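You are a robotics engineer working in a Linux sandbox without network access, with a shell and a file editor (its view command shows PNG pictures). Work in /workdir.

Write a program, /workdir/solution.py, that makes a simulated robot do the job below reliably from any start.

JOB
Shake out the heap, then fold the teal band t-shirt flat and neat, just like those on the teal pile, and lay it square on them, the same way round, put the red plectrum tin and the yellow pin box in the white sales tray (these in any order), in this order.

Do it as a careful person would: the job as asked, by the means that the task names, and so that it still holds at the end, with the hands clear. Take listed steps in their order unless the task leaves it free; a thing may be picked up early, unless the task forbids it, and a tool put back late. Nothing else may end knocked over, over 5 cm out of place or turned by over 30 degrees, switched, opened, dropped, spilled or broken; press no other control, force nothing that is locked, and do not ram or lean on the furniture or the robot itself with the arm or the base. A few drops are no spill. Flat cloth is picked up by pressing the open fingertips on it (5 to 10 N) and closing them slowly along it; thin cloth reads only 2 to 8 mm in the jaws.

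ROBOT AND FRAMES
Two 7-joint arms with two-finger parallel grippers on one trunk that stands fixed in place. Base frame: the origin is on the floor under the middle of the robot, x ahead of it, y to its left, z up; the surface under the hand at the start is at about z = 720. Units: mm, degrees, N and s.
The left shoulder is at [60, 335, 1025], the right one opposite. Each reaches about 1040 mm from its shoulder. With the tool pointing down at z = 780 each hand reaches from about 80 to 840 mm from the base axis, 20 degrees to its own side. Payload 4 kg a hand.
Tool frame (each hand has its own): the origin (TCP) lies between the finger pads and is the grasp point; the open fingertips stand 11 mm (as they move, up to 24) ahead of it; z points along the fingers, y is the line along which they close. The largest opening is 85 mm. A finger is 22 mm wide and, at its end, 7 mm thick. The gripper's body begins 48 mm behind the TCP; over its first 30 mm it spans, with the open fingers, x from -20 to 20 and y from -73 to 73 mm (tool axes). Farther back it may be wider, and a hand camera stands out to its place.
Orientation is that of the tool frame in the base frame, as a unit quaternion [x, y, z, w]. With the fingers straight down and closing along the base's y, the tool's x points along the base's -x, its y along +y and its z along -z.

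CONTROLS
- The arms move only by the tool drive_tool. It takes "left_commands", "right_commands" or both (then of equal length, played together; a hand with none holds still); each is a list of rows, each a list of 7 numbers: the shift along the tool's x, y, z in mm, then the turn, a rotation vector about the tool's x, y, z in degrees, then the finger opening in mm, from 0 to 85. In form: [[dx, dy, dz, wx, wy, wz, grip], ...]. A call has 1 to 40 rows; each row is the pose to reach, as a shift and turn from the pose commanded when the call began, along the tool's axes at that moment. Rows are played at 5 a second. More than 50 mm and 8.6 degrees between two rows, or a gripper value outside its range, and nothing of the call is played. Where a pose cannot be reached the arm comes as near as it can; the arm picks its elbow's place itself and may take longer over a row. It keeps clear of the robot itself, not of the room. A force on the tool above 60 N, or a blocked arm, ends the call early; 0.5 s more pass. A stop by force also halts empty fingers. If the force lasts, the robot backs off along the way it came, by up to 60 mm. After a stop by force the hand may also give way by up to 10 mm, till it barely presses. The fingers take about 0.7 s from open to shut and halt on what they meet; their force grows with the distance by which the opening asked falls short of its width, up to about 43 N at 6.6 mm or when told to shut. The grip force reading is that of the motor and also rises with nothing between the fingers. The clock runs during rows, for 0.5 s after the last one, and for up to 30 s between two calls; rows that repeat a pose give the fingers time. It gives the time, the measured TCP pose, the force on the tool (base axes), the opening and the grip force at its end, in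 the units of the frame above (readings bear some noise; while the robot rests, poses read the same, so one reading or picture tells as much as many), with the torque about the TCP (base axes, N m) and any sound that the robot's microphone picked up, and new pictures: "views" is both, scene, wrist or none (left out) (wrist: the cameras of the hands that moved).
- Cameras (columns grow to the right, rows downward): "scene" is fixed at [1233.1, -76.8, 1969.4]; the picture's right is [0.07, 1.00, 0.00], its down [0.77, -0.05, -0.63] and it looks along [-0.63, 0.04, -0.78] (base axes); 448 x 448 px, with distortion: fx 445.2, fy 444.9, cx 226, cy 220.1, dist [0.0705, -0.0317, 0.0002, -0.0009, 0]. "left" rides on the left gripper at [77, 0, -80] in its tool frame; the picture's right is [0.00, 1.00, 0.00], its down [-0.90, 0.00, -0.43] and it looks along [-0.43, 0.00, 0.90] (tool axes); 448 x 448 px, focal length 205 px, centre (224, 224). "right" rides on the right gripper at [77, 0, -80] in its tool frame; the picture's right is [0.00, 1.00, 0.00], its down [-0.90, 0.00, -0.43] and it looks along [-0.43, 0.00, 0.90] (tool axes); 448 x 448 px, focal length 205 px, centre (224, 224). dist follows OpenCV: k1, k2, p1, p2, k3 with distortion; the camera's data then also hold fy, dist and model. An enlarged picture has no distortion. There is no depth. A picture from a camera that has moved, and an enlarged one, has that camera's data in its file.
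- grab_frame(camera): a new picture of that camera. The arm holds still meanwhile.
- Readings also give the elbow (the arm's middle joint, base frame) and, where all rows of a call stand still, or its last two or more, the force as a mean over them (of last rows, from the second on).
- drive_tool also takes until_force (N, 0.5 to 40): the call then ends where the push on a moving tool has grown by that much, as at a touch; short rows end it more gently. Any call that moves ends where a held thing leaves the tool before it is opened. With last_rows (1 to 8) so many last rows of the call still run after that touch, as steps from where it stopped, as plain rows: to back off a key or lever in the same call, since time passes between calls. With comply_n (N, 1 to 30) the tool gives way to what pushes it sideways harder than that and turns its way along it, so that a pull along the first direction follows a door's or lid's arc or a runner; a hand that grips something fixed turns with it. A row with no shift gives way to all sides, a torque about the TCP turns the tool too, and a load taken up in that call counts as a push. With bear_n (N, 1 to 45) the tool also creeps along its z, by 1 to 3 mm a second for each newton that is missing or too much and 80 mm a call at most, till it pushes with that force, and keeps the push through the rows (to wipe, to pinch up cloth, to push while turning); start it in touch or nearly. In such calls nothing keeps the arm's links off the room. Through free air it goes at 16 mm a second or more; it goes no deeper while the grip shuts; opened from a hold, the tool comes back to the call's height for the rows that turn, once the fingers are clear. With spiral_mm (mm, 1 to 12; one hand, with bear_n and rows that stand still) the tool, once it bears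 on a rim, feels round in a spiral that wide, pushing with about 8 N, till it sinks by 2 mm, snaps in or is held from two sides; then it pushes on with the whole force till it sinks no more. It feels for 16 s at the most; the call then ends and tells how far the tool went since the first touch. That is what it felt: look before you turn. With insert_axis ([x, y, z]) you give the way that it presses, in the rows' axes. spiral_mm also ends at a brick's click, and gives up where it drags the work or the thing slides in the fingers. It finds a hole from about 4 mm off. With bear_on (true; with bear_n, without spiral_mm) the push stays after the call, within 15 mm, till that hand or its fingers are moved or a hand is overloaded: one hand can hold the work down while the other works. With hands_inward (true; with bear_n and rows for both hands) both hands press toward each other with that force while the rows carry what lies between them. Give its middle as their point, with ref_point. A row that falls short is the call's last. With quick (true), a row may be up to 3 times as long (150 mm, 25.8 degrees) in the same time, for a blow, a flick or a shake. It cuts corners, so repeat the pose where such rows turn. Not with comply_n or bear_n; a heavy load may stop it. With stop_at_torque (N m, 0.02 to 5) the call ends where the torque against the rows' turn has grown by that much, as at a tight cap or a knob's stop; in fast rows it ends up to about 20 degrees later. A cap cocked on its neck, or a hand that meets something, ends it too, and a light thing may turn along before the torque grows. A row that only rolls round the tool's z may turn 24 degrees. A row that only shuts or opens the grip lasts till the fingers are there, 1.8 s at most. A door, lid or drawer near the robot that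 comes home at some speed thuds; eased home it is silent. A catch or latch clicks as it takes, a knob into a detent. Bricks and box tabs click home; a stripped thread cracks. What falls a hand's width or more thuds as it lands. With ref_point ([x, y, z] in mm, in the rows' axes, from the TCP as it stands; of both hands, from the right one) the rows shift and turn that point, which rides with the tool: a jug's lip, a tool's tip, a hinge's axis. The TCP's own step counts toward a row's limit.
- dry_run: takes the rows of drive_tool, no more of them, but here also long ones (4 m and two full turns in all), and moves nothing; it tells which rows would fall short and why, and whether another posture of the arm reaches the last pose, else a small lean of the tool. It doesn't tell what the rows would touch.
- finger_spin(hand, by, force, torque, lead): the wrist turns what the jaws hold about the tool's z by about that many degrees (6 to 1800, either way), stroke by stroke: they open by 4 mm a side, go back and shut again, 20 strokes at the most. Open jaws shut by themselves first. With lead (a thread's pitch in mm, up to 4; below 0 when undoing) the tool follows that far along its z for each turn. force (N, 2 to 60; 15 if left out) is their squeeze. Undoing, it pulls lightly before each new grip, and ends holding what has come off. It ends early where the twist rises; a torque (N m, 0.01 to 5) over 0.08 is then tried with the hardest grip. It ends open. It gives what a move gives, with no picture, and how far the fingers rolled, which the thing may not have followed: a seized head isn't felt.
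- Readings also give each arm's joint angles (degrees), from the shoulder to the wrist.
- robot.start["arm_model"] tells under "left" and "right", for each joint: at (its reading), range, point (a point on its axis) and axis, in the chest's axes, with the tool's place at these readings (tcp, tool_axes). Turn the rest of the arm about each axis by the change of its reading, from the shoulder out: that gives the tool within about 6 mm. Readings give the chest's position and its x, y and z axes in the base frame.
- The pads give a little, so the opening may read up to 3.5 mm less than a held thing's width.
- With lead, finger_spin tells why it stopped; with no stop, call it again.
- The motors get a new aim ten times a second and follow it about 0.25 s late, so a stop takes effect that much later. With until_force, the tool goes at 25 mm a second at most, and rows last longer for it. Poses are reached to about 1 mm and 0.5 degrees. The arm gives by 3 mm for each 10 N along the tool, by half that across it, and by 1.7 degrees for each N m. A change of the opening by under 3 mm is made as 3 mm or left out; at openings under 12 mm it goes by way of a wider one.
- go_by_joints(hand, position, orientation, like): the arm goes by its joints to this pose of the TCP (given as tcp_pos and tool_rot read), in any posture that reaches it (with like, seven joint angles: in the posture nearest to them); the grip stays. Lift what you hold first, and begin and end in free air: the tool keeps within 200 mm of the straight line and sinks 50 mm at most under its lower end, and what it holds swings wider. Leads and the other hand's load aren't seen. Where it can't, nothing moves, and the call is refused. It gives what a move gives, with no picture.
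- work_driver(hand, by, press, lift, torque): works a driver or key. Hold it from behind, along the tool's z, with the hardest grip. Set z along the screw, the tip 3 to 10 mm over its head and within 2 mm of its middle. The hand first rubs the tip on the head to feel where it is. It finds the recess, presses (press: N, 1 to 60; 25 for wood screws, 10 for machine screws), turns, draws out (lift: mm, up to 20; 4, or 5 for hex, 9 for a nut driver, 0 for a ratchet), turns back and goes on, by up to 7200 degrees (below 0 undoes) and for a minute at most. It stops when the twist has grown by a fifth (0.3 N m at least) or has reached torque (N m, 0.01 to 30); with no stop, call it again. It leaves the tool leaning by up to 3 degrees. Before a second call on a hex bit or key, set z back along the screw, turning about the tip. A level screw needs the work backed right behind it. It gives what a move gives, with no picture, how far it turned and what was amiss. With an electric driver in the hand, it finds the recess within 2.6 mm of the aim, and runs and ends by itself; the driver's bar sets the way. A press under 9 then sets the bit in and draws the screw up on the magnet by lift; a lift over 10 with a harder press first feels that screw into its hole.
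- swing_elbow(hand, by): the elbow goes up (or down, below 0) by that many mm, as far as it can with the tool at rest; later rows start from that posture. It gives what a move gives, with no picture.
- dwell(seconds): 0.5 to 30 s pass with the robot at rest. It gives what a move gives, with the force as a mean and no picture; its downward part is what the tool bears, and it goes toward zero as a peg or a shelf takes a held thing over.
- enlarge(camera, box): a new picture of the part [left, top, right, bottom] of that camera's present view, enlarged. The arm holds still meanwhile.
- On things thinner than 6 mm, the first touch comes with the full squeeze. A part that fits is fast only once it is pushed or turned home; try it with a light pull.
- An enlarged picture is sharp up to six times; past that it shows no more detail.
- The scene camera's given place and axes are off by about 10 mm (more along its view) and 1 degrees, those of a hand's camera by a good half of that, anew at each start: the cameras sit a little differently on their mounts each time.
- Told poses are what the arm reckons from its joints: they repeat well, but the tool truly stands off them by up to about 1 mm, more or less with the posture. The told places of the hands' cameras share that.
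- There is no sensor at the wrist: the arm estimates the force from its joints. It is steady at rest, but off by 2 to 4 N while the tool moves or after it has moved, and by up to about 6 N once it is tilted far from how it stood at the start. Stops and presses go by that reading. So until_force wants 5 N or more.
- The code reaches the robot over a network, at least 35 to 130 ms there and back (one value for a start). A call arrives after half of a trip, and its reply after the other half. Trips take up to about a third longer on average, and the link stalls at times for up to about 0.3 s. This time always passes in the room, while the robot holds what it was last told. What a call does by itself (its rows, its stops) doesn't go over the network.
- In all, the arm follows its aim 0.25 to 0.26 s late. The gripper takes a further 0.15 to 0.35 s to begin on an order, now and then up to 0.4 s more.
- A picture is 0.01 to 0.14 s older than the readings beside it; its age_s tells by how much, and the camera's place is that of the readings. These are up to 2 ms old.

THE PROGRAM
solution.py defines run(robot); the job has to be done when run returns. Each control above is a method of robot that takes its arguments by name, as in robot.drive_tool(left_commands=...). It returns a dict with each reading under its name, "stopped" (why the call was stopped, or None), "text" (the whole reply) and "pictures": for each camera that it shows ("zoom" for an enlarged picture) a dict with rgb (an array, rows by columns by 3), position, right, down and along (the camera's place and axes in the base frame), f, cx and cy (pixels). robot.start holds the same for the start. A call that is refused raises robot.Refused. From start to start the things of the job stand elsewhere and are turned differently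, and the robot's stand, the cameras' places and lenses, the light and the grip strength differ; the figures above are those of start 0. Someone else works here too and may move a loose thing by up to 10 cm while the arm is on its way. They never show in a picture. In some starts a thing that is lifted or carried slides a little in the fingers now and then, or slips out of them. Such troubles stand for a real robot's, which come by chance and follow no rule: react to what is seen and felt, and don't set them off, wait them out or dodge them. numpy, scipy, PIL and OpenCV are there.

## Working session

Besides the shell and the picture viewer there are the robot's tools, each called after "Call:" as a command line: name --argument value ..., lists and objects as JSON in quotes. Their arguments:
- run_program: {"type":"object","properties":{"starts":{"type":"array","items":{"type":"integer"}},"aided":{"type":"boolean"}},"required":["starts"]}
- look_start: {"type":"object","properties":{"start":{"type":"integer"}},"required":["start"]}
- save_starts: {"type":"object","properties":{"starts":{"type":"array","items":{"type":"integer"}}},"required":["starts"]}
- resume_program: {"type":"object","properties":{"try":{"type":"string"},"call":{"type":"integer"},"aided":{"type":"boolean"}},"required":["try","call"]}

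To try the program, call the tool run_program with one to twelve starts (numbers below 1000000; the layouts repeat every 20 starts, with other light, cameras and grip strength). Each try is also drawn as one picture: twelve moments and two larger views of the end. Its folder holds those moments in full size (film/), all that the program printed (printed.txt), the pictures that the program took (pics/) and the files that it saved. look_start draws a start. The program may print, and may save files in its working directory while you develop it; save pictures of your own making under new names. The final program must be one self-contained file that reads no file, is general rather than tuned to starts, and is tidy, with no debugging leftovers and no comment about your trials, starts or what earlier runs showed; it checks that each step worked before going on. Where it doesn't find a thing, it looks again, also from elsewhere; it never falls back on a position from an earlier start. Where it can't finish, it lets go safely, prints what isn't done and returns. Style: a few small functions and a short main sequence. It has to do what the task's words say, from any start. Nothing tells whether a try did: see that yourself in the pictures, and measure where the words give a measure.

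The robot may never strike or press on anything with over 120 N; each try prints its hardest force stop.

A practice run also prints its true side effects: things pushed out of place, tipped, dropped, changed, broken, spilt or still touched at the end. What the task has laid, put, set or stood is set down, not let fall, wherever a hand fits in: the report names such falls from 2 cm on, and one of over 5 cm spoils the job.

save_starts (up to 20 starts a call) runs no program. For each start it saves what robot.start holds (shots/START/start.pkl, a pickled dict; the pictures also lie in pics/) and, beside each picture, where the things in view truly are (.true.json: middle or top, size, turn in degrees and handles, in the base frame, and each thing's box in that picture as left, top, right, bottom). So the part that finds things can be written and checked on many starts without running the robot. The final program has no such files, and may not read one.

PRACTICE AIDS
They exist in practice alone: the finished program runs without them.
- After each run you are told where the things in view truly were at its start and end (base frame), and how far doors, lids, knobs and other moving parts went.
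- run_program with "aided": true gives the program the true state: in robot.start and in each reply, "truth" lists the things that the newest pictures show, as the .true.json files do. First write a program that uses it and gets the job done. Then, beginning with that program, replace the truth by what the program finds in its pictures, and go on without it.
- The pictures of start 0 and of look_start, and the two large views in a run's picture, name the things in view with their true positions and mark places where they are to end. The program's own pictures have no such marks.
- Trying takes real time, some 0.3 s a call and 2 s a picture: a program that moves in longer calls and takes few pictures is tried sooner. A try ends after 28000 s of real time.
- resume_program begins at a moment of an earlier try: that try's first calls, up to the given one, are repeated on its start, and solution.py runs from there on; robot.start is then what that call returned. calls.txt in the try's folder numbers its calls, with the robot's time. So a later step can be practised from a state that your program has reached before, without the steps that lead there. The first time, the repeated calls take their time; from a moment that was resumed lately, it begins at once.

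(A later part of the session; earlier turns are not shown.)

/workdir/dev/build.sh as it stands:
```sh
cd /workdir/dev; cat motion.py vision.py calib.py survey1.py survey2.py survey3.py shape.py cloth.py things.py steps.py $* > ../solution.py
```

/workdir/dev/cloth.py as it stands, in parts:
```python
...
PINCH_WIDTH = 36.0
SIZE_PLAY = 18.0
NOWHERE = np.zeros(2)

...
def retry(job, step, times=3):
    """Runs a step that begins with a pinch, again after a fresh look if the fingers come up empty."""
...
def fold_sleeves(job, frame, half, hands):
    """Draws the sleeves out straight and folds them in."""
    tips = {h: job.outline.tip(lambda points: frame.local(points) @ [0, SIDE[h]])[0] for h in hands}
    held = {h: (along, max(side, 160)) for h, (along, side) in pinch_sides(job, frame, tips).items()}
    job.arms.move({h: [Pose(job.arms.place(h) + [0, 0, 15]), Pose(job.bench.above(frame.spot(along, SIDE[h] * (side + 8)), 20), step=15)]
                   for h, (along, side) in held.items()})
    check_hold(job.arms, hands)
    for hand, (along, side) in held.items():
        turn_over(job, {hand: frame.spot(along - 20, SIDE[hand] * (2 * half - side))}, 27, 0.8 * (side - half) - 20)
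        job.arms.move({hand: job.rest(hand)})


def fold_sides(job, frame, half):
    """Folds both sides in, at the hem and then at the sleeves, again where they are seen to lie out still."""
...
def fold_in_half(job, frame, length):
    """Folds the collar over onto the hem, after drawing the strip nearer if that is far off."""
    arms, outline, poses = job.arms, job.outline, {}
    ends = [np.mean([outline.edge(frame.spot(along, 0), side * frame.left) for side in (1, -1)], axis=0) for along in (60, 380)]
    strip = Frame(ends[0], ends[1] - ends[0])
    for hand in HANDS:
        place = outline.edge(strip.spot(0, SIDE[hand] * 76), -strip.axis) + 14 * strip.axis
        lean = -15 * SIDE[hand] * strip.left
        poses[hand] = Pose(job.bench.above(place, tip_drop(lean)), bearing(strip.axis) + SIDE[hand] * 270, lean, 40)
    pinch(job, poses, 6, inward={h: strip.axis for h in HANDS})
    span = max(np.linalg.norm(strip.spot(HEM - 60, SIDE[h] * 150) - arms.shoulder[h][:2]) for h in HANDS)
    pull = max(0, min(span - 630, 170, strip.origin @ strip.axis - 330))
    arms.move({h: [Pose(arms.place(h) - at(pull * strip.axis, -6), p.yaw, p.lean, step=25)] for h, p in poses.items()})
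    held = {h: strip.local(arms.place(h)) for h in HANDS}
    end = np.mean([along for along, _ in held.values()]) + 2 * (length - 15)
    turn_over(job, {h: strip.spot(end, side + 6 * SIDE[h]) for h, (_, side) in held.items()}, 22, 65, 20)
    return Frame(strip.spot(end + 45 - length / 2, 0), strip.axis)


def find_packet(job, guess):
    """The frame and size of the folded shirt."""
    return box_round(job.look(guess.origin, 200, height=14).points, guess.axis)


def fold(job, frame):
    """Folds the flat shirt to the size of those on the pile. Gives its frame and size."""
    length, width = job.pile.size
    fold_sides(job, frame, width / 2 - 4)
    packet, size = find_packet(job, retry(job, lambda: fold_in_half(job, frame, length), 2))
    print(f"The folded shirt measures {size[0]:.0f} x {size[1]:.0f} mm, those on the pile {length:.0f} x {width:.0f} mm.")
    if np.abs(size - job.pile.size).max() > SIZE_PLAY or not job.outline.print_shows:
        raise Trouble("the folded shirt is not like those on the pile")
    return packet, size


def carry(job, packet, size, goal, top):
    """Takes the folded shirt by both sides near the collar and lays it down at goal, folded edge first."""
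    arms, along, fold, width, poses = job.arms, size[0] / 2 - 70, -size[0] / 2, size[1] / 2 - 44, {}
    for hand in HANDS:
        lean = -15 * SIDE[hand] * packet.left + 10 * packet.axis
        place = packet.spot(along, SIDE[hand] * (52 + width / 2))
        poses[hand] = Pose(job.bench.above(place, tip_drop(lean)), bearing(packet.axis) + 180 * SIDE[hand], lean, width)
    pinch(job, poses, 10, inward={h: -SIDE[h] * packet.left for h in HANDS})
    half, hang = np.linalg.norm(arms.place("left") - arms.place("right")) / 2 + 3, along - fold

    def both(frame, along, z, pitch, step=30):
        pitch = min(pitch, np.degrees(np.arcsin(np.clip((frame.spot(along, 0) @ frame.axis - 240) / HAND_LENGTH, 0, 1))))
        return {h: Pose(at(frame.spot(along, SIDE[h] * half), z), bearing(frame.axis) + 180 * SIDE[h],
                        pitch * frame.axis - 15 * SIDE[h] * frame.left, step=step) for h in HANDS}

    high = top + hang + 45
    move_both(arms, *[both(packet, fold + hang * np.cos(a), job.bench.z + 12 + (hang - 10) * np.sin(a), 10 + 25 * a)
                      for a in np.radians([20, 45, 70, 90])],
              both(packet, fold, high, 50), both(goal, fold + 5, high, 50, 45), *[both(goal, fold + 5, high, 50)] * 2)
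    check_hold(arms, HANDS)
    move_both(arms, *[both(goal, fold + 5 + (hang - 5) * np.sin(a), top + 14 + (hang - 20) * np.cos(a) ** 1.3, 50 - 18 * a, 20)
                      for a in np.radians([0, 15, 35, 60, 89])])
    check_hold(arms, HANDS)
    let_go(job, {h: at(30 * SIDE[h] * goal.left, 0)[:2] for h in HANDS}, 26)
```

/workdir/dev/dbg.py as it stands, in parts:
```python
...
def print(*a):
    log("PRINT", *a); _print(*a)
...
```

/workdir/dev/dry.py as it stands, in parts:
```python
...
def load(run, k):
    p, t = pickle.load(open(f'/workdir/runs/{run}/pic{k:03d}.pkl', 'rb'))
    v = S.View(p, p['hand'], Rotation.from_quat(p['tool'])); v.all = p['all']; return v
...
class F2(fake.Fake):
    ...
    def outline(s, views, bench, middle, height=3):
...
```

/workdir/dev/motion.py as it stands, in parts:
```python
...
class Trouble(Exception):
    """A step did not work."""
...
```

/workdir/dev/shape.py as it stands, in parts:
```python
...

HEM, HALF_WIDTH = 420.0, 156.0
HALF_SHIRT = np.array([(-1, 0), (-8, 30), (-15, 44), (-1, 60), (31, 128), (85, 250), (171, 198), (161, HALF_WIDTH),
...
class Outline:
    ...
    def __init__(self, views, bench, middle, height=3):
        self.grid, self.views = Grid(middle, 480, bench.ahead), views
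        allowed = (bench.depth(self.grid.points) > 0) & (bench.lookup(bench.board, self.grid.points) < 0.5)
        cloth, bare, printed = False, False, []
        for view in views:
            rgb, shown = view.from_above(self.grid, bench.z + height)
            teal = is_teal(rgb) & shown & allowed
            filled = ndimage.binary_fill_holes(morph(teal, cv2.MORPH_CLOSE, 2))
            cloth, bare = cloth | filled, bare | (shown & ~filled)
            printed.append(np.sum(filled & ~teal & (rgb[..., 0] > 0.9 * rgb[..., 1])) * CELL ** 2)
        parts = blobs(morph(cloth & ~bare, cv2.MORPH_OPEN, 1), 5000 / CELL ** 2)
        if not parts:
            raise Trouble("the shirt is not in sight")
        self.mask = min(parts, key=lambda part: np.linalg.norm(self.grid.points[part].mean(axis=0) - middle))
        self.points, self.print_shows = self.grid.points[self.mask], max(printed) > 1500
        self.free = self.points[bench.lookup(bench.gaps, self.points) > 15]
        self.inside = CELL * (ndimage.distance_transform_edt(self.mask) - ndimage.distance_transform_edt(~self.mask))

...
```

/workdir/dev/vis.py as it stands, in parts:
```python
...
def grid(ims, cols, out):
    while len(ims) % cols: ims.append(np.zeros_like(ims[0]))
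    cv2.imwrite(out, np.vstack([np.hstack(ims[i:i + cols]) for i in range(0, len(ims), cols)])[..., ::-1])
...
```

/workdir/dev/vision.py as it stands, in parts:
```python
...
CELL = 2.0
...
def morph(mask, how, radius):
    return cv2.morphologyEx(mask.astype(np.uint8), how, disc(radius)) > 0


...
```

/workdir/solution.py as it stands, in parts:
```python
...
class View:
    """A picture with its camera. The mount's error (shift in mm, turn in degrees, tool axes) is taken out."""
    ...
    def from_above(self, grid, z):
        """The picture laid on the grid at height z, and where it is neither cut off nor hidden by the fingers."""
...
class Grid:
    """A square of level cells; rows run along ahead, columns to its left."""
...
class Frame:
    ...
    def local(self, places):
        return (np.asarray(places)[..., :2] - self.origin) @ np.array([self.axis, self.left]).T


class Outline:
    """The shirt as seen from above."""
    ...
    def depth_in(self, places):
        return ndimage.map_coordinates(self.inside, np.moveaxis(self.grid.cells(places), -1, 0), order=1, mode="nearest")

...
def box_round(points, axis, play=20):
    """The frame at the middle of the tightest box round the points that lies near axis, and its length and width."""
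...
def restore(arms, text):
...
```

View /workdir/v/b.png

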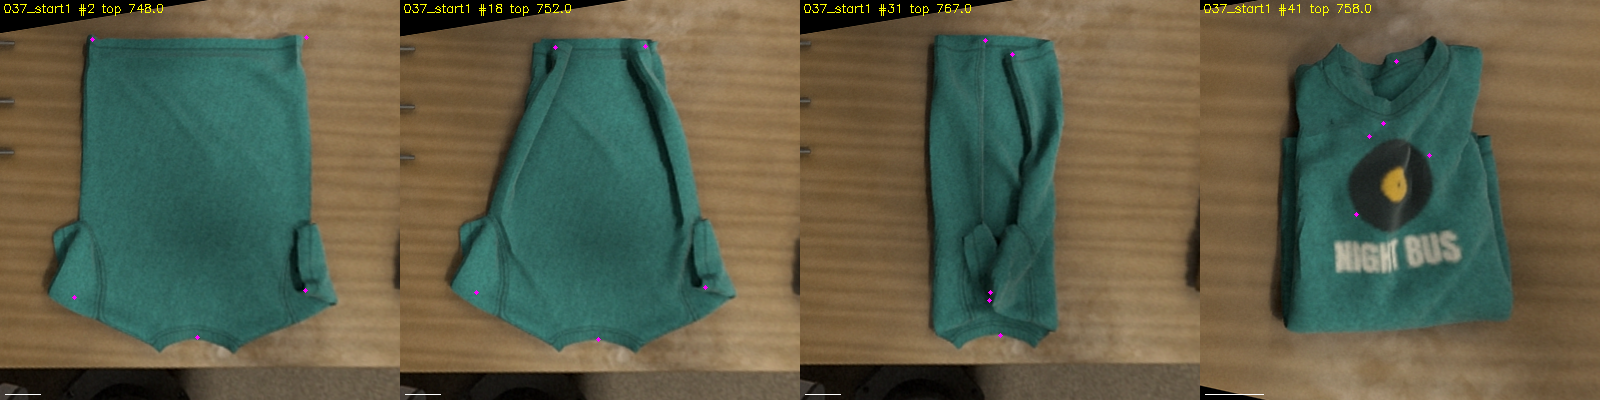

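```bash
cd /workdir; python - <<'E'
import pickle,glob
p,t=pickle.load(open('runs/037_start1/pic041.pkl','rb'))
print(t)
for r in ['036_start4','036_start7','036_start13','036_start18']:
    fs=sorted(glob.glob(f'runs/{r}/pic*.pkl'))
    last=None
    for f in fs:
        p,t=pickle.load(open(f,'rb'))
        if t and ('find_packet' in p['who'] or 'stack' in p['who']): print(r,f[-10:],p['who'],{k:v for k,v in t.items() if k not in('name','box')})
p,t=pickle.load(open('runs/036_start4/'+sorted(glob.glob('runs/036_start4/pic*.pkl'))[0].split('/')[-1],'rb'))
E
python - <<'E'
import json
d=json.load(open('/workdir/shots/0/pics/000_scene.true.json')) if __import__('os').path.exists('/workdir/shots/0/pics/000_scene.true.json') else None
print(d)
E
```

```text
{'name': 'teal band t-shirt', 'centre': [770.0, -6.0, 734.0], 'corners': [[897.0, -80.0, 727.0], [886.0, 71.0, 726.0], [663.0, 83.0, 731.0], [675.0, -100.0, 734.0]], 'top_z': 758.0, 'own_corners': [[824.0, 20.0, 730.0], [808.0, -31.0, 728.0], [835.0, 8.0, 724.0], [758.0, 31.0, 729.0]], 'lies_open': 0.28, 'neck': [888.0, -3.0, 722.0]}
036_start4 pic096.pkl fold/find_packet/look {'centre': [705.0, 72.0, 734.0], 'corners': [[820.0, -3.0, 742.0], [813.0, 153.0, 738.0], [597.0, 152.0, 737.0], [614.0, -23.0, 736.0]], 'top_z': 757.0, 'own_corners': [[768.0, 104.0, 729.0], [753.0, 47.0, 731.0], [747.0, 102.0, 728.0], [764.0, 107.0, 732.0]], 'lies_open': 0.28, 'neck': [812.0, 90.0, 722.0]}
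036_start4 pic097.pkl fold/find_packet/look {'centre': [705.0, 72.0, 734.0], 'corners': [[820.0, -3.0, 742.0], [813.0, 153.0, 738.0], [597.0, 152.0, 737.0], [614.0, -23.0, 736.0]], 'top_z': 757.0, 'own_corners': [[768.0, 104.0, 729.0], [753.0, 47.0, 731.0], [747.0, 102.0, 728.0], [764.0, 107.0, 732.0]], 'lies_open': 0.28, 'neck': [812.0, 90.0, 722.0]}
036_start4 pic100.pkl stack/find/look {'centre': [705.0, 72.0, 734.0], 'corners': [[820.0, -3.0, 742.0], [813.0, 153.0, 738.0], [597.0, 152.0, 737.0], [614.0, -23.0, 736.0]], 'top_z': 757.0, 'own_corners': [[768.0, 104.0, 729.0], [753.0, 47.0, 731.0], [747.0, 102.0, 728.0], [764.0, 107.0, 732.0]], 'lies_open': 0.28, 'neck': [812.0, 90.0, 722.0]}
036_start4 pic111.pkl stack/snap {'centre': [657.0, -354.0, 824.0], 'corners': [[785.0, -299.0, 827.0], [578.0, -251.0, 823.0], [547.0, -427.0, 822.0], [750.0, -456.0, 822.0]], 'top_z': 848.0, 'own_corners': [[727.0, -334.0, 821.0], [693.0, -390.0, 822.0], [705.0, -336.0, 816.0], [722.0, -336.0, 821.0]], 'lies_open': 0.27, 'neck': [768.0, -361.0, 812.0]}
036_start4 pic113.pkl stack/side_view {'centre': [657.0, -354.0, 824.0], 'corners': [[785.0, -299.0, 827.0], [578.0, -251.0, 823.0], [547.0, -427.0, 822.0], [750.0, -456.0, 822.0]], 'top_z': 848.0, 'own_corners': [[727.0, -334.0, 821.0], [693.0, -390.0, 822.0], [705.0, -336.0, 816.0], [722.0, -336.0, 821.0]], 'lies_open': 0.27, 'neck': [768.0, -361.0, 812.0]}
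036_start4 pic116.pkl stack/find/look {'centre': [657.0, -354.0, 824.0], 'corners': [[785.0, -299.0, 827.0], [578.0, -251.0, 823.0], [547.0, -427.0, 822.0], [750.0, -456.0, 822.0]], 'top_z': 848.0, 'own_corners': [[727.0, -334.0, 821.0], [693.0, -390.0, 822.0], [705.0, -336.0, 816.0], [722.0, -336.0, 821.0]], 'lies_open': 0.27, 'neck': [768.0, -361.0, 812.0]}
036_start7 pic099.pkl fold/find_packet/look {'centre': [653.0, 76.0, 735.0], 'corners': [[782.0, 17.0, 747.0], [761.0, 155.0, 730.0], [550.0, 163.0, 733.0], [572.0, -10.0, 729.0]], 'top_z': 757.0, 'own_corners': [[710.0, 100.0, 729.0], [698.0, 45.0, 727.0], [644.0, 74.0, 730.0], [684.0, 33.0, 734.0]], 'lies_open': 0.27, 'neck': [766.0, 65.0, 723.0]}
036_start7 pic100.pkl fold/find_packet/look {'centre': [653.0, 76.0, 735.0], 'corners': [[782.0, 17.0, 747.0], [761.0, 155.0, 730.0], [550.0, 163.0, 733.0], [572.0, -10.0, 729.0]], 'top_z': 757.0, 'own_corners': [[710.0, 100.0, 729.0], [698.0, 45.0, 727.0], [644.0, 74.0, 730.0], [684.0, 33.0, 734.0]], 'lies_open': 0.27, 'neck': [766.0, 65.0, 723.0]}
036_start7 pic103.pkl stack/find/look {'centre': [653.0, 76.0, 735.0], 'corners': [[782.0, 17.0, 747.0], [761.0, 155.0, 730.0], [550.0, 163.0, 733.0], [572.0, -10.0, 729.0]], 'top_z': 757.0, 'own_corners': [[710.0, 100.0, 729.0], [698.0, 45.0, 727.0], [644.0, 74.0, 730.0], [684.0, 33.0, 734.0]], 'lies_open': 0.27, 'neck': [766.0, 65.0, 723.0]}
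036_start7 pic117.pkl stack/snap {'centre': [534.0, -380.0, 824.0], 'corners': [[657.0, -319.0, 818.0], [458.0, -270.0, 818.0], [436.0, -454.0, 826.0], [636.0, -470.0, 829.0]], 'top_z': 848.0, 'own_corners': [[602.0, -361.0, 819.0], [569.0, -425.0, 818.0], [523.0, -383.0, 819.0], [555.0, -423.0, 826.0]], 'lies_open': 0.28, 'neck': [646.0, -406.0, 812.0]}
036_start7 pic119.pkl stack/side_view {'centre': [534.0, -380.0, 824.0], 'corners': [[657.0, -319.0, 818.0], [458.0, -270.0, 818.0], [436.0, -454.0, 826.0], [636.0, -470.0, 829.0]], 'top_z': 848.0, 'own_corners': [[602.0, -361.0, 819.0], [569.0, -425.0, 818.0], [523.0, -383.0, 819.0], [555.0, -423.0, 826.0]], 'lies_open': 0.28, 'neck': [646.0, -406.0, 812.0]}
036_start7 pic122.pkl stack/find/look {'centre': [534.0, -380.0, 824.0], 'corners': [[657.0, -319.0, 818.0], [458.0, -270.0, 818.0], [436.0, -454.0, 826.0], [636.0, -470.0, 829.0]], 'top_z': 848.0, 'own_corners': [[602.0, -361.0, 819.0], [569.0, -425.0, 818.0], [523.0, -383.0, 819.0], [555.0, -423.0, 826.0]], 'lies_open': 0.28, 'neck': [646.0, -406.0, 812.0]}
036_start13 pic103.pkl fold/find_packet/look {'centre': [866.0, -1.0, 735.0], 'corners': [[971.0, -81.0, 745.0], [967.0, 67.0, 729.0], [761.0, 86.0, 735.0], [778.0, -99.0, 730.0]], 'top_z': 770.0, 'own_corners': [[905.0, 39.0, 727.0], [910.0, -52.0, 729.0], [871.0, -11.0, 726.0], [928.0, 8.0, 723.0]], 'lies_open': 0.26, 'neck': [963.0, -11.0, 759.0]}
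036_start13 pic104.pkl fold/find_packet/look {'centre': [866.0, -1.0, 735.0], 'corners': [[971.0, -81.0, 745.0], [967.0, 67.0, 729.0], [761.0, 86.0, 735.0], [778.0, -99.0, 730.0]], 'top_z': 770.0, 'own_corners': [[905.0, 39.0, 727.0], [910.0, -52.0, 729.0], [871.0, -11.0, 726.0], [928.0, 8.0, 723.0]], 'lies_open': 0.26, 'neck': [963.0, -11.0, 759.0]}
036_start13 pic115.pkl stack/find/look {'centre': [866.0, -1.0, 735.0], 'corners': [[971.0, -81.0, 745.0], [967.0, 67.0, 729.0], [761.0, 86.0, 735.0], [778.0, -99.0, 730.0]], 'top_z': 770.0, 'own_corners': [[905.0, 39.0, 727.0], [910.0, -52.0, 729.0], [871.0, -11.0, 726.0], [928.0, 8.0, 723.0]], 'lies_open': 0.26, 'neck': [963.0, -11.0, 759.0]}
036_start13 pic123.pkl stack/snap {'centre': [786.0, -339.0, 825.0], 'corners': [[916.0, -397.0, 821.0], [877.0, -252.0, 817.0], [668.0, -278.0, 825.0], [730.0, -455.0, 817.0]], 'top_z': 851.0, 'own_corners': [[819.0, -296.0, 823.0], [839.0, -384.0, 819.0], [787.0, -350.0, 815.0], [839.0, -313.0, 816.0]], 'lies_open': 0.27, 'neck': [880.0, -321.0, 812.0]}
036_start13 pic125.pkl stack/side_view {'centre': [786.0, -339.0, 825.0], 'corners': [[916.0, -397.0, 821.0], [877.0, -252.0, 817.0], [668.0, -278.0, 825.0], [730.0, -455.0, 817.0]], 'top_z': 851.0, 'own_corners': [[819.0, -296.0, 823.0], [839.0, -384.0, 819.0], [787.0, -350.0, 815.0], [839.0, -313.0, 816.0]], 'lies_open': 0.27, 'neck': [880.0, -321.0, 812.0]}
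036_start13 pic128.pkl stack/find/look {'centre': [786.0, -339.0, 825.0], 'corners': [[916.0, -397.0, 821.0], [877.0, -252.0, 817.0], [668.0, -278.0, 825.0], [730.0, -455.0, 817.0]], 'top_z': 851.0, 'own_corners': [[819.0, -296.0, 823.0], [839.0, -384.0, 819.0], [787.0, -350.0, 815.0], [839.0, -313.0, 816.0]], 'lies_open': 0.27, 'neck': [880.0, -321.0, 812.0]}
036_start18 pic096.pkl fold/find_packet/look {'centre': [659.0, 166.0, 736.0], 'corners': [[750.0, 69.0, 737.0], [748.0, 252.0, 722.0], [567.0, 256.0, 739.0], [568.0, 79.0, 729.0]], 'top_z': 767.0, 'own_corners': [[707.0, 187.0, 728.0], [714.0, 132.0, 727.0], [630.0, 139.0, 725.0], [695.0, 174.0, 736.0]], 'lies_open': 0.25, 'neck': [720.0, 132.0, 753.0]}
036_start18 pic097.pkl fold/find_packet/look {'centre': [659.0, 166.0, 736.0], 'corners': [[750.0, 69.0, 737.0], [748.0, 252.0, 722.0], [567.0, 256.0, 739.0], [568.0, 79.0, 729.0]], 'top_z': 767.0, 'own_corners': [[707.0, 187.0, 728.0], [714.0, 132.0, 727.0], [630.0, 139.0, 725.0], [695.0, 174.0, 736.0]], 'lies_open': 0.25, 'neck': [720.0, 132.0, 753.0]}
036_start18 pic100.pkl stack/find/look {'centre': [659.0, 166.0, 736.0], 'corners': [[750.0, 69.0, 737.0], [748.0, 252.0, 722.0], [567.0, 256.0, 739.0], [568.0, 79.0, 729.0]], 'top_z': 767.0, 'own_corners': [[707.0, 187.0, 728.0], [714.0, 132.0, 727.0], [630.0, 139.0, 725.0], [695.0, 174.0, 736.0]], 'lies_open': 0.25, 'neck': [720.0, 132.0, 753.0]}
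036_start18 pic111.pkl stack/snap {'centre': [468.0, -248.0, 824.0], 'corners': [[592.0, -204.0, 833.0], [390.0, -149.0, 831.0], [378.0, -334.0, 815.0], [578.0, -332.0, 830.0]], 'top_z': 851.0, 'own_corners': [[518.0, -230.0, 819.0], [517.0, -290.0, 818.0], [434.0, -276.0, 815.0], [502.0, -244.0, 824.0]], 'lies_open': 0.27, 'neck': [573.0, -283.0, 812.0]}
036_start18 pic113.pkl stack/side_view {'centre': [468.0, -248.0, 824.0], 'corners': [[592.0, -204.0, 833.0], [390.0, -149.0, 831.0], [378.0, -334.0, 815.0], [578.0, -332.0, 830.0]], 'top_z': 851.0, 'own_corners': [[518.0, -230.0, 819.0], [517.0, -290.0, 818.0], [434.0, -276.0, 815.0], [502.0, -244.0, 824.0]], 'lies_open': 0.27, 'neck': [573.0, -283.0, 812.0]}
036_start18 pic116.pkl stack/find/look {'centre': [468.0, -248.0, 824.0], 'corners': [[592.0, -204.0, 833.0], [390.0, -149.0, 831.0], [378.0, -334.0, 815.0], [578.0, -332.0, 830.0]], 'top_z': 851.0, 'own_corners': [[518.0, -230.0, 819.0], [517.0, -290.0, 818.0], [434.0, -276.0, 815.0], [502.0, -244.0, 824.0]], 'lies_open': 0.27, 'neck': [573.0, -283.0, 812.0]}
{'time_s': 0.0, 'things': [{'name': 'teal band t-shirt', 'centre': [496.0, 383.0, 751.0], 'corners': [[605.0, 420.0, 723.0], [484.0, 494.0, 722.0], [421.0, 317.0, 727.0], [520.0, 280.0, 731.0]], 'top_z': 826.0, 'own_corners': [[521.0, 320.0, 722.0], [497.0, 374.0, 721.0], [577.0, 446.0, 721.0], [444.0, 307.0, 721.0]], 'lies_open': 0.2, 'neck': [472.0, 482.0, 722.0], 'box': [314, 261, 384, 322]}, {'name': 'red plectrum tin', 'centre': [440.0, -403.0, 758.0], 'size': [42.0, 42.0, 20.0], 'yaw': -90.0, 'tilt': 0, 'foot_top_z': [748.0, 768.0], 'box': [92, 275, 107, 289]}, {'name': 'tray', 'top': [446.0, -507.0, 752.0], 'size': [124.0, 69.0], 'yaw': -90.0}, {'name': 'yellow pin box', 'centre': [443.0, -335.0, 759.0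], 'size': [34.0, 46.0, 22.0], 'yaw': -90.0, 'tilt': 0, 'foot_top_z': [748.0, 770.0], 'box': [114, 274, 128, 290]}, {'name': 'folded teal t-shirt', 'centre': [610.0, -447.0, 800.0], 'size': [189.0, 229.0, 21.0], 'yaw': -90.0, 'tilt': 0, 'foot_top_z': [790.0, 810.0], 'box': [32, 292, 107, 368]}, {'name': 'folded teal t-shirt', 'centre': [617.0, -441.0, 779.0], 'size': [189.0, 229.0, 21.0], 'yaw': -89.0, 'tilt': 0, 'foot_top_z': [766.0, 791.0], 'box': [37, 296, 109, 371]}, {'name': 'folded teal t-shirt', 'centre': [610.0, -450.0, 758.0], 'size': [189.0, 229.0, 21.0], 'yaw': -92.0, 'tilt': 0, 'foot_top_z': [746.0, 770.0], 'box': [36, 300, 110, 372]}, {'name': 'black merch board', 'centre': [564.0, -446.0, 734.0], 'size': [270.0, 320.0, 28.0], 'yaw': -90.0, 'tilt': 0, 'foot_top_z': [720.0, 748.0], 'box': [19, 274, 132, 380]}, {'name': 'white sales tray', 'centre': [446.0, -507.0, 756.0], 'size': [130.0, 75.0, 16.0], 'yaw': -90.0, 'tilt': 0, 'foot_top_z': [748.0, 764.0], 'box': [41, 274, 88, 298]}, {'name': 'blue lead plug', 'centre': [670.0, 247.0, 727.0], 'size': [14.0, 14.0, 34.0], 'yaw': -178.0, 'tilt': 90, 'foot_top_z': [720.0, 734.0], 'box': [300, 341, 325, 347]}, {'name': 'blue lead plug', 'centre': [740.0, 247.0, 727.0], 'size': [14.0, 14.0, 34.0], 'yaw': -1.0, 'tilt': 90, 'foot_top_z': [720.0, 734.0], 'box': [304, 365, 331, 370]}, {'name': 'blue jack lead', 'centre': [706.0, 400.0, 724.0], 'corners': [[740.0, 273.0, 727.0], [731.0, 501.0, 723.0], [681.0, 499.0, 723.0], [670.0, 273.0, 727.0]], 'top_z': 727.0, 'box': [325, 335, 411, 372]}, {'name': 'red lead plug', 'centre': [820.0, 247.0, 727.0], 'size': [14.0, 14.0, 34.0], 'yaw': -1.0, 'tilt': 90, 'foot_top_z': [720.0, 734.0], 'box': [309, 394, 337, 400]}]}
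```

```bash
cd /workdir; python dev/show.py 036_start4,036_start7,036_start13,036_start18 6 300 0 'fold|stack'; grep -h "widths\|^box\|^top" runs/036_start{4,7,13,18}/log.txt
```

```text
box [ 661. -355.] -8.3 [205. 174.]
top [ 661. -355.] -8.3 [205. 174.]
box [ 662. -355.] -8.3 [211. 179.]
top [ 662. -355.] -8.3 [211. 179.]
box [ 630. -350.] -10.3 [328. 269.]
widths [(30, 70, -88), (100, 78, -94), (170, 79, -92), (250, 77, -91), (330, 73, -93), (400, 71, -77)] 2 439
box [710.  75.] 7.2 [219. 187.]
box [ 662. -356.] -7.8 [211. 178.]
top [ 662. -356.] -7.8 [211. 178.]
box [ 663. -356.] -8.3 [218. 190.]
top [ 663. -356.] -8.3 [218. 190.]
box [ 537. -390.] -9.9 [202. 171.]
top [ 537. -390.] -9.9 [202. 171.]
box [ 539. -390.] -9.9 [208. 176.]
top [ 539. -390.] -9.9 [208. 176.]
box [ 508. -383.] -11.9 [327. 266.]
widths [(30, 73, -81), (100, 76, -80), (170, 75, -73), (250, 81, -82), (330, 78, -95), (400, 73, -91)] 5 429
box [661.  73.] 1.9 [213. 190.]
box [ 541. -390.] -9.4 [208. 176.]
top [ 541. -390.] -9.4 [208. 176.]
box [ 541. -387.] -9.9 [214. 194.]
top [ 541. -387.] -9.9 [214. 194.]
box [ 818. -433.] 15.9 [202. 173.]
top [ 818. -433.] 15.9 [202. 173.]
box [ 820. -434.] 16.4 [208. 178.]
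top [ 820. -434.] 16.4 [208. 178.]
box [ 788. -445.] 15.4 [325. 265.]
widths [(30, 65, -87), (100, 73, -83), (170, 77, -79), (250, 83, -76), (330, 85, -78), (400, 86, -78)] -2 427
box [869.  -0.] 1.9 [215. 178.]
box [ 790. -338.] 15.4 [206. 177.]
top [ 790. -338.] 15.4 [206. 177.]
box [ 789. -341.] 14.9 [212. 185.]
top [ 789. -341.] 14.9 [212. 185.]
box [ 814. -427.] 14.4 [212. 186.]
top [ 814. -427.] 14.4 [212. 186.]
box [ 463. -249.] -6.0 [201. 171.]
top [ 463. -249.] -6.0 [201. 171.]
box [ 465. -249.] -5.5 [208. 176.]
top [ 465. -249.] -5.5 [208. 176.]
box [ 432. -245.] -7.5 [329. 267.]
widths [(30, 75, -81), (100, 72, -76), (170, 72, -76), (250, 70, -88), (330, 65, -99), (400, 53, -97)] -5 423
box [657. 168.] 0.4 [192. 194.]
box [ 466. -248.] -6.0 [208. 177.]
top [ 466. -248.] -6.0 [208. 177.]
box [ 474. -252.] -4.5 [219. 192.]
top [ 474. -252.] -4.5 [219. 192.]
```

View /workdir/v/b.png

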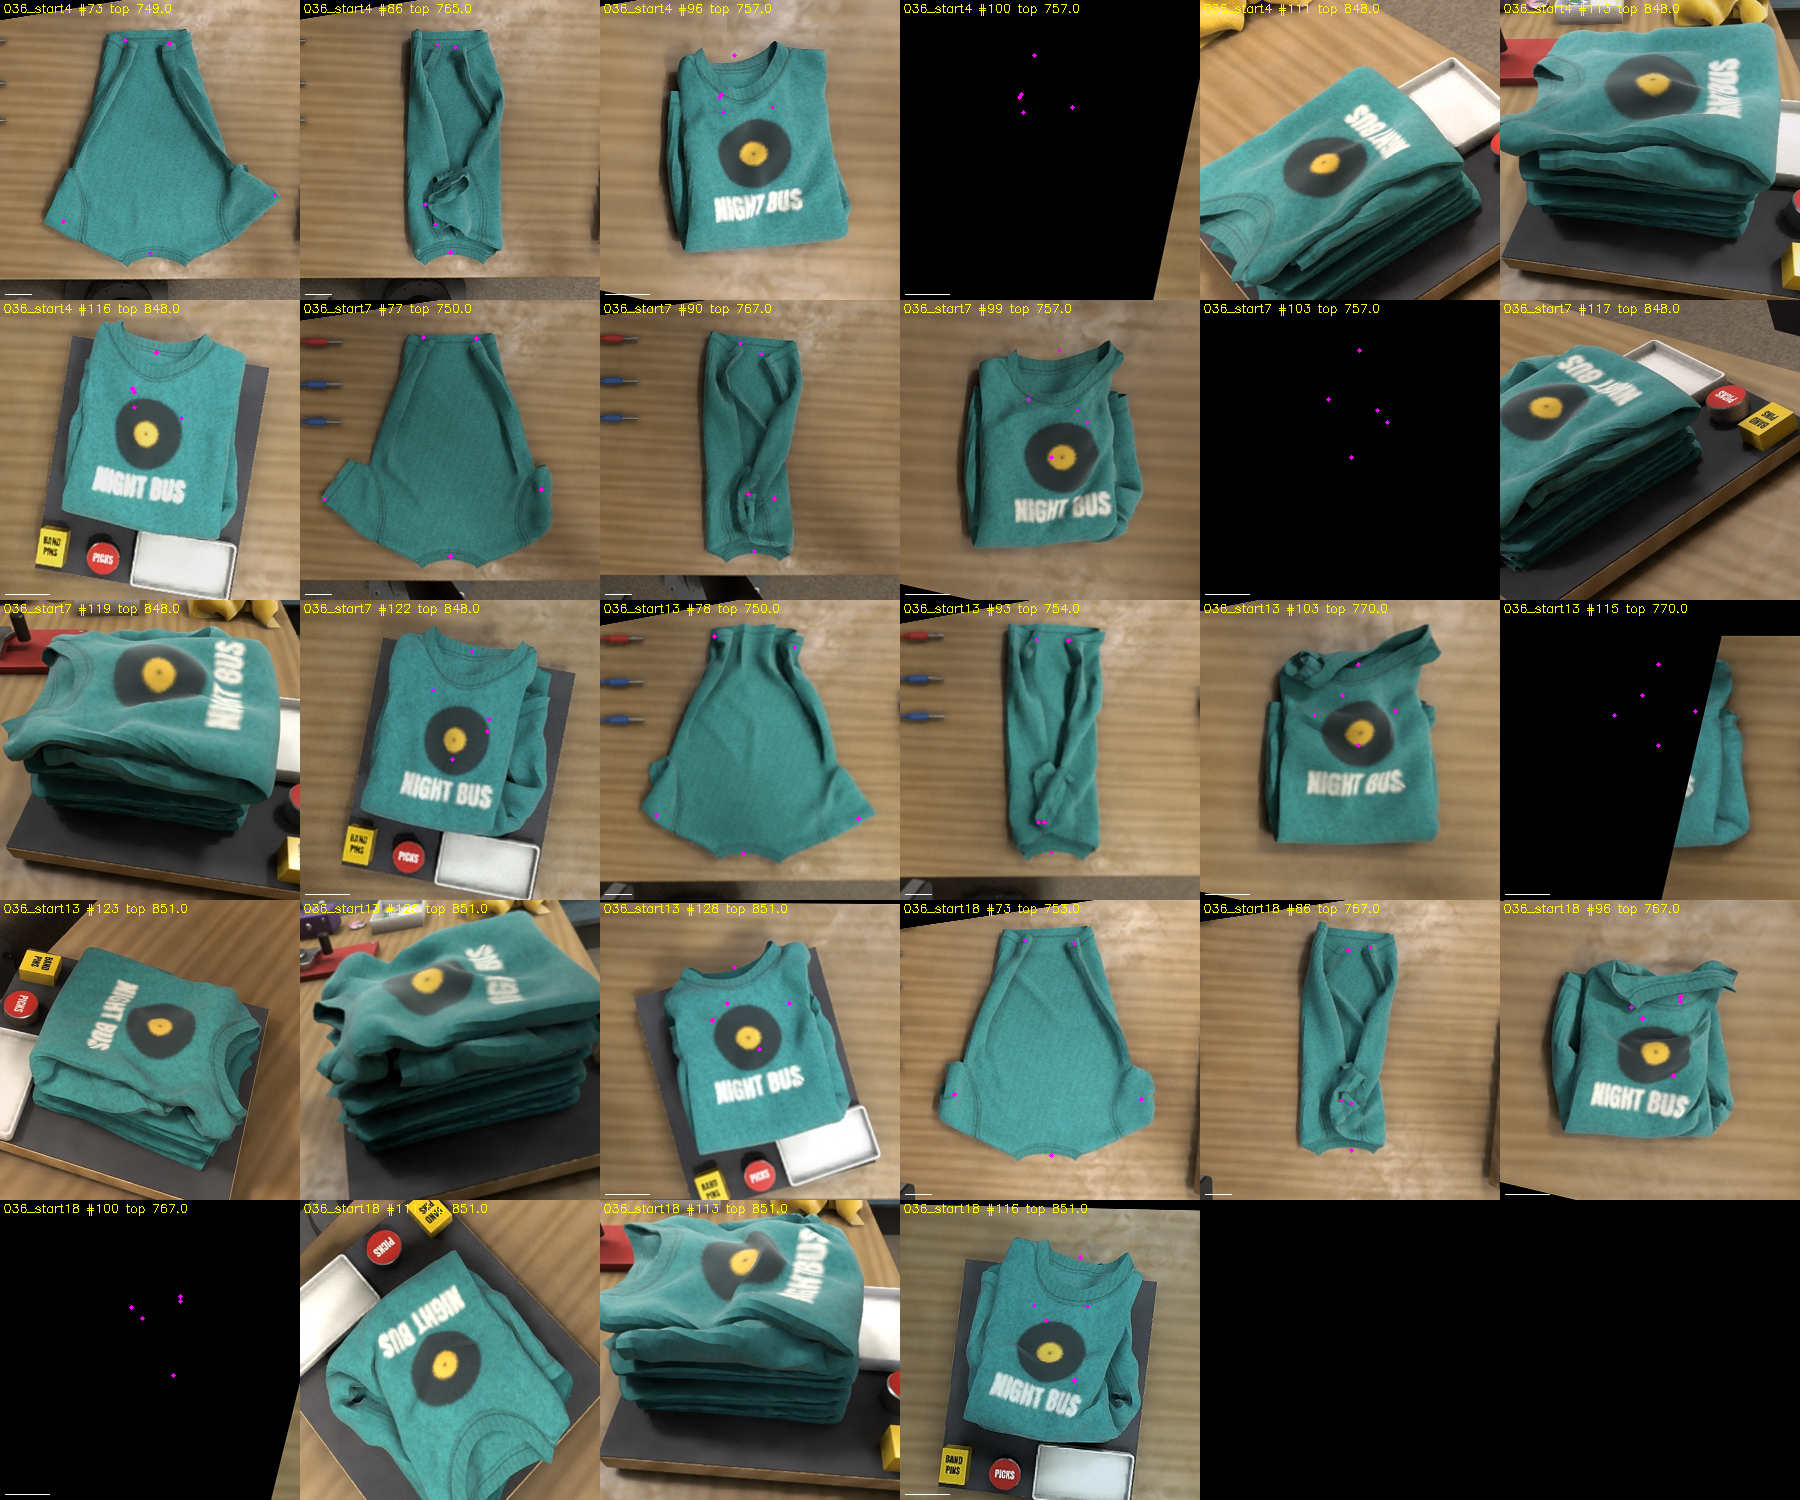

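```bash
cd /workdir; cat > dev/t11.py <<'E'
"""Packet measures from saved pictures."""
import sys, glob, pickle, os, numpy as np, cv2
os.chdir('/tmp'); sys.path.insert(0,'/workdir'); sys.path.insert(0,'/workdir/dev')
import solution as S, vis, zlib, base64
from scipy.spatial.transform import Rotation
ims=[]
for run in sorted(sum([glob.glob('/workdir/runs/'+p) for p in sys.argv[1:]],[])):
    pics=[(f,*pickle.load(open(f,'rb'))) for f in sorted(glob.glob(run+'/pic*.pkl'))]
    pics=[x for x in pics if 'find_packet' in x[1].get('who','')]
    if not pics: continue
    job=S.restore(None if 0 else type('A',(),{})(), base64.b64encode(zlib.compress(open(run+'/bench.pkl','rb').read())))
    for a,b in zip(pics[::2],pics[1::2]):
        views=[S.View(p,p['hand'],Rotation.from_quat(p['tool']),job.eyes.mount[p['hand']]) for _,p,_ in (a,b)]
        t=a[2]; o=S.Outline(views,job.bench,np.array(t['centre'][:2]),14)
        f,size=S.box_round(o.points,job.bench.ahead); l=f.local(o.points)
        fill=len(l)*4/size.prod(); out=np.r_[l.max(0)-size/2, -l.min(0)-size/2]
        print(run[14:],a[0][-7:-4],size.round(),'fill %.3f'%fill,'out',out.round(),'top',t['top_z'],'neck',f.local(np.array(t['neck'])).round(),t['neck'][2])
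        g=S.Grid(f.origin,150,f.axis,1); im=np.mean([v.from_above(g,job.bench.z+25)[0] for v in views[:1]],axis=0).astype(np.uint8)[::-1,::-1].copy()
        m=(o.depth_in(g.points)>0)[::-1,::-1].astype(np.uint8); cv2.drawContours(im,cv2.findContours(m,0,1)[0],-1,(255,0,255),1)
        cv2.rectangle(im,(150-94,150-114),(150+94,150+114),(255,255,255),1)
        cv2.putText(im,f"{run[14:]} {fill:.3f}",(3,12),0,.4,(255,255,0),1); ims.append(im)
vis.grid(ims,min(6,len(ims)),'/workdir/v/a.png')
E
python dev/t11.py '03[3-7]*'
```

```text
033_start0 095 [214. 206.] fill 0.961 out [10.  6.  2.  8.] top 757.0 neck [112.  10.] 722.0
033_start15 095 [202. 182.] fill 0.976 out [10.  2.  1.  3.] top 761.0 neck [95. 10.] 725.0
033_start9 097 [201. 216.] fill 0.981 out [11.  5.  1.  5.] top 766.0 neck [97. 18.] 726.0
035_start1 092 [203. 232.] fill 0.896 out [12.  2.  2.  8.] top 765.0 neck [73. -6.] 743.0
035_start13 091 [215. 192.] fill 0.949 out [11.  9.  3.  3.] top 758.0 neck [106.   7.] 722.0
035_start2 091 [210. 194.] fill 0.971 out [9. 3. 2. 2.] top 762.0 neck [100.  -5.] 722.0
036_start1 094 [194. 269.] fill 0.845 out [10.  9.  4.  9.] top 777.0 neck [ 24. -20.] 752.0
036_start13 103 [215. 178.] fill 0.944 out [12.  5.  1.  3.] top 770.0 neck [ 94. -15.] 759.0
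036_start18 096 [193. 195.] fill 0.957 out [6. 3. 2. 5.] top 767.0 neck [ 63. -37.] 753.0
036_start4 096 [219. 187.] fill 0.953 out [10.  3.  2.  7.] top 757.0 neck [103.   1.] 722.0
036_start7 099 [213. 190.] fill 0.941 out [7. 3. 2. 5.] top 757.0 neck [105. -12.] 723.0
037_start1 041 [231. 181.] fill 0.935 out [6. 7. 2. 5.] top 758.0 neck [108.  -4.] 722.0
```

View /workdir/v/a.png

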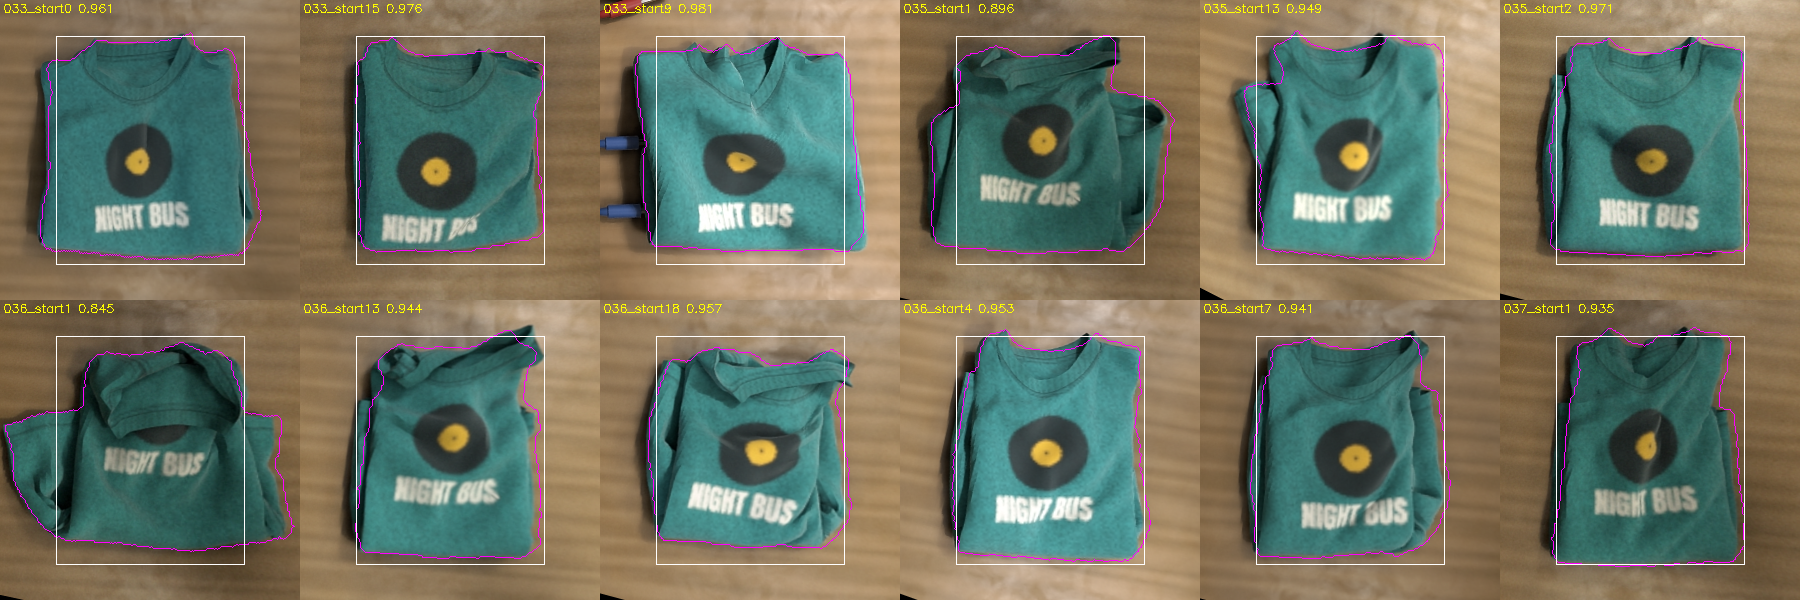

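```bash
cd /workdir; python - <<'E'
import sys; sys.path.insert(0,'dev'); from ed import sub
sub('cloth.py',
 ("SIZE_PLAY = 18.0\n",""),
 ("SIDE[hand] * (2 * half - side))}, 27, 0.8 * (side - half) - 20)","SIDE[hand] * (2 * half - side + 26))}, 27, 0.8 * (side - half) - 25)"),
 ("SIDE[hand] * 76), -strip.axis)","SIDE[hand] * 79), -strip.axis)"),
 ("+ 2 * (length - 15)","+ 2 * (length - 23)"),
 (("def fold(job, frame):","def carry("),'''def untidiness(outline, packet, size, model):
    """The packet's worst fault, as a share of what is allowed: in size, squareness, things sticking out, place of the collar."""
    if not outline.print_shows:
        return np.inf
    spots, (along, side) = packet.local(outline.points), packet.local(outline.print).T
    collar = spots[np.abs(spots[:, 1]) < 40, 0].max() - np.percentile(along, 99)
    return max(np.abs(size - model - [4, 2]).max() / 22, (1 - len(spots) * CELL ** 2 / size.prod()) / 0.09,
               (np.abs(spots[:, 1]).max() - size[1] / 2) / 15, abs(side.mean()) / 22, (COLLAR_TO_PRINT - collar) / 25)


def fold(job, frame, allowed):
    """Folds the flat shirt to the size of those on the pile. Gives its frame and size."""
    length, width = job.pile.size
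    fold_sides(job, frame, width / 2 - 4)
    packet, size = find_packet(job, retry(job, lambda: fold_in_half(job, frame, length), 2))
    print(f"The folded shirt measures {size[0]:.0f} x {size[1]:.0f} mm, those on the pile {length:.0f} x {width:.0f} mm.")
    if untidiness(job.outline, packet, size, job.pile.size) > allowed:
        raise Trouble("the folded shirt is not like those on the pile")
    return packet, size


'''))
sub('shape.py',
 ("HEM, HALF_WIDTH = 420.0, 156.0","HEM, HALF_WIDTH, COLLAR_TO_PRINT = 420.0, 156.0, 80.0"),
 ("printed.append(np.sum(filled & ~teal & (rgb[..., 0] > 0.9 * rgb[..., 1])) * CELL ** 2)","printed.append(self.grid.points[morph(filled & ~teal & (rgb[..., 0] > 0.9 * rgb[..., 1]), cv2.MORPH_OPEN, 1)])"),
 ("self.points, self.print_shows = self.grid.points[self.mask], max(printed) > 1500","self.points, self.print = self.grid.points[self.mask], np.vstack(printed)\n        self.print_shows = max(map(len, printed)) * CELL ** 2 > 1200"),
 ("self.grid, self.views = Grid(middle, 480, bench.ahead), views","self.grid = Grid(middle, 480, bench.ahead)"))
E
sh dev/build.sh dbg.py
sed -i "s/'top',t\['top_z'\]/'print',len(o.print)*2,np.round([l[abs(l[:,1])<40,0].max()-np.percentile(f.local(o.print)[:,0],99),f.local(o.print)[:,1].mean()]),'U %.2f'%S.untidiness(o,f,size,job.pile.size),'top',t['top_z']/" dev/t11.py; python dev/t11.py '03[3-7]*'
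```

```text
033_start0 095 [214. 206.] fill 0.961 out [10.  6.  2.  8.] print 2604 [114.  12.] U 0.89 top 757.0 neck [112.  10.] 722.0
033_start15 095 [202. 182.] fill 0.976 out [10.  2.  1.  3.] print 2712 [109.  24.] U 1.11 top 761.0 neck [95. 10.] 725.0
033_start9 097 [201. 216.] fill 0.981 out [11.  5.  1.  5.] print 2856 [103.   9.] U 1.18 top 766.0 neck [97. 18.] 726.0
035_start1 092 [203. 232.] fill 0.896 out [12.  2.  2.  8.] print 2626 [84. 20.] U 2.03 top 765.0 neck [73. -6.] 743.0
035_start13 091 [215. 192.] fill 0.949 out [11.  9.  3.  3.] print 2844 [103.   6.] U 0.63 top 758.0 neck [106.   7.] 722.0
035_start2 091 [210. 194.] fill 0.971 out [9. 3. 2. 2.] print 2590 [109.   4.] U 0.40 top 762.0 neck [100.  -5.] 722.0
036_start1 094 [194. 269.] fill 0.845 out [10.  9.  4.  9.] print 1610 [108.  -5.] U 3.68 top 777.0 neck [ 24. -20.] 752.0
036_start13 103 [215. 178.] fill 0.944 out [12.  5.  1.  3.] print 2688 [81.  3.] U 0.62 top 770.0 neck [ 94. -15.] 759.0
036_start18 096 [193. 195.] fill 0.957 out [6. 3. 2. 5.] print 2194 [91.  6.] U 1.09 top 767.0 neck [ 63. -37.] 753.0
036_start4 096 [219. 187.] fill 0.953 out [10.  3.  2.  7.] print 2744 [103.  10.] U 0.52 top 757.0 neck [103.   1.] 722.0
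036_start7 099 [213. 190.] fill 0.941 out [7. 3. 2. 5.] print 2820 [106.  -1.] U 0.66 top 757.0 neck [105. -12.] 723.0
037_start1 041 [231. 181.] fill 0.935 out [6. 7. 2. 5.] print 2598 [101.   7.] U 0.73 top 758.0 neck [108.  -4.] 722.0
```

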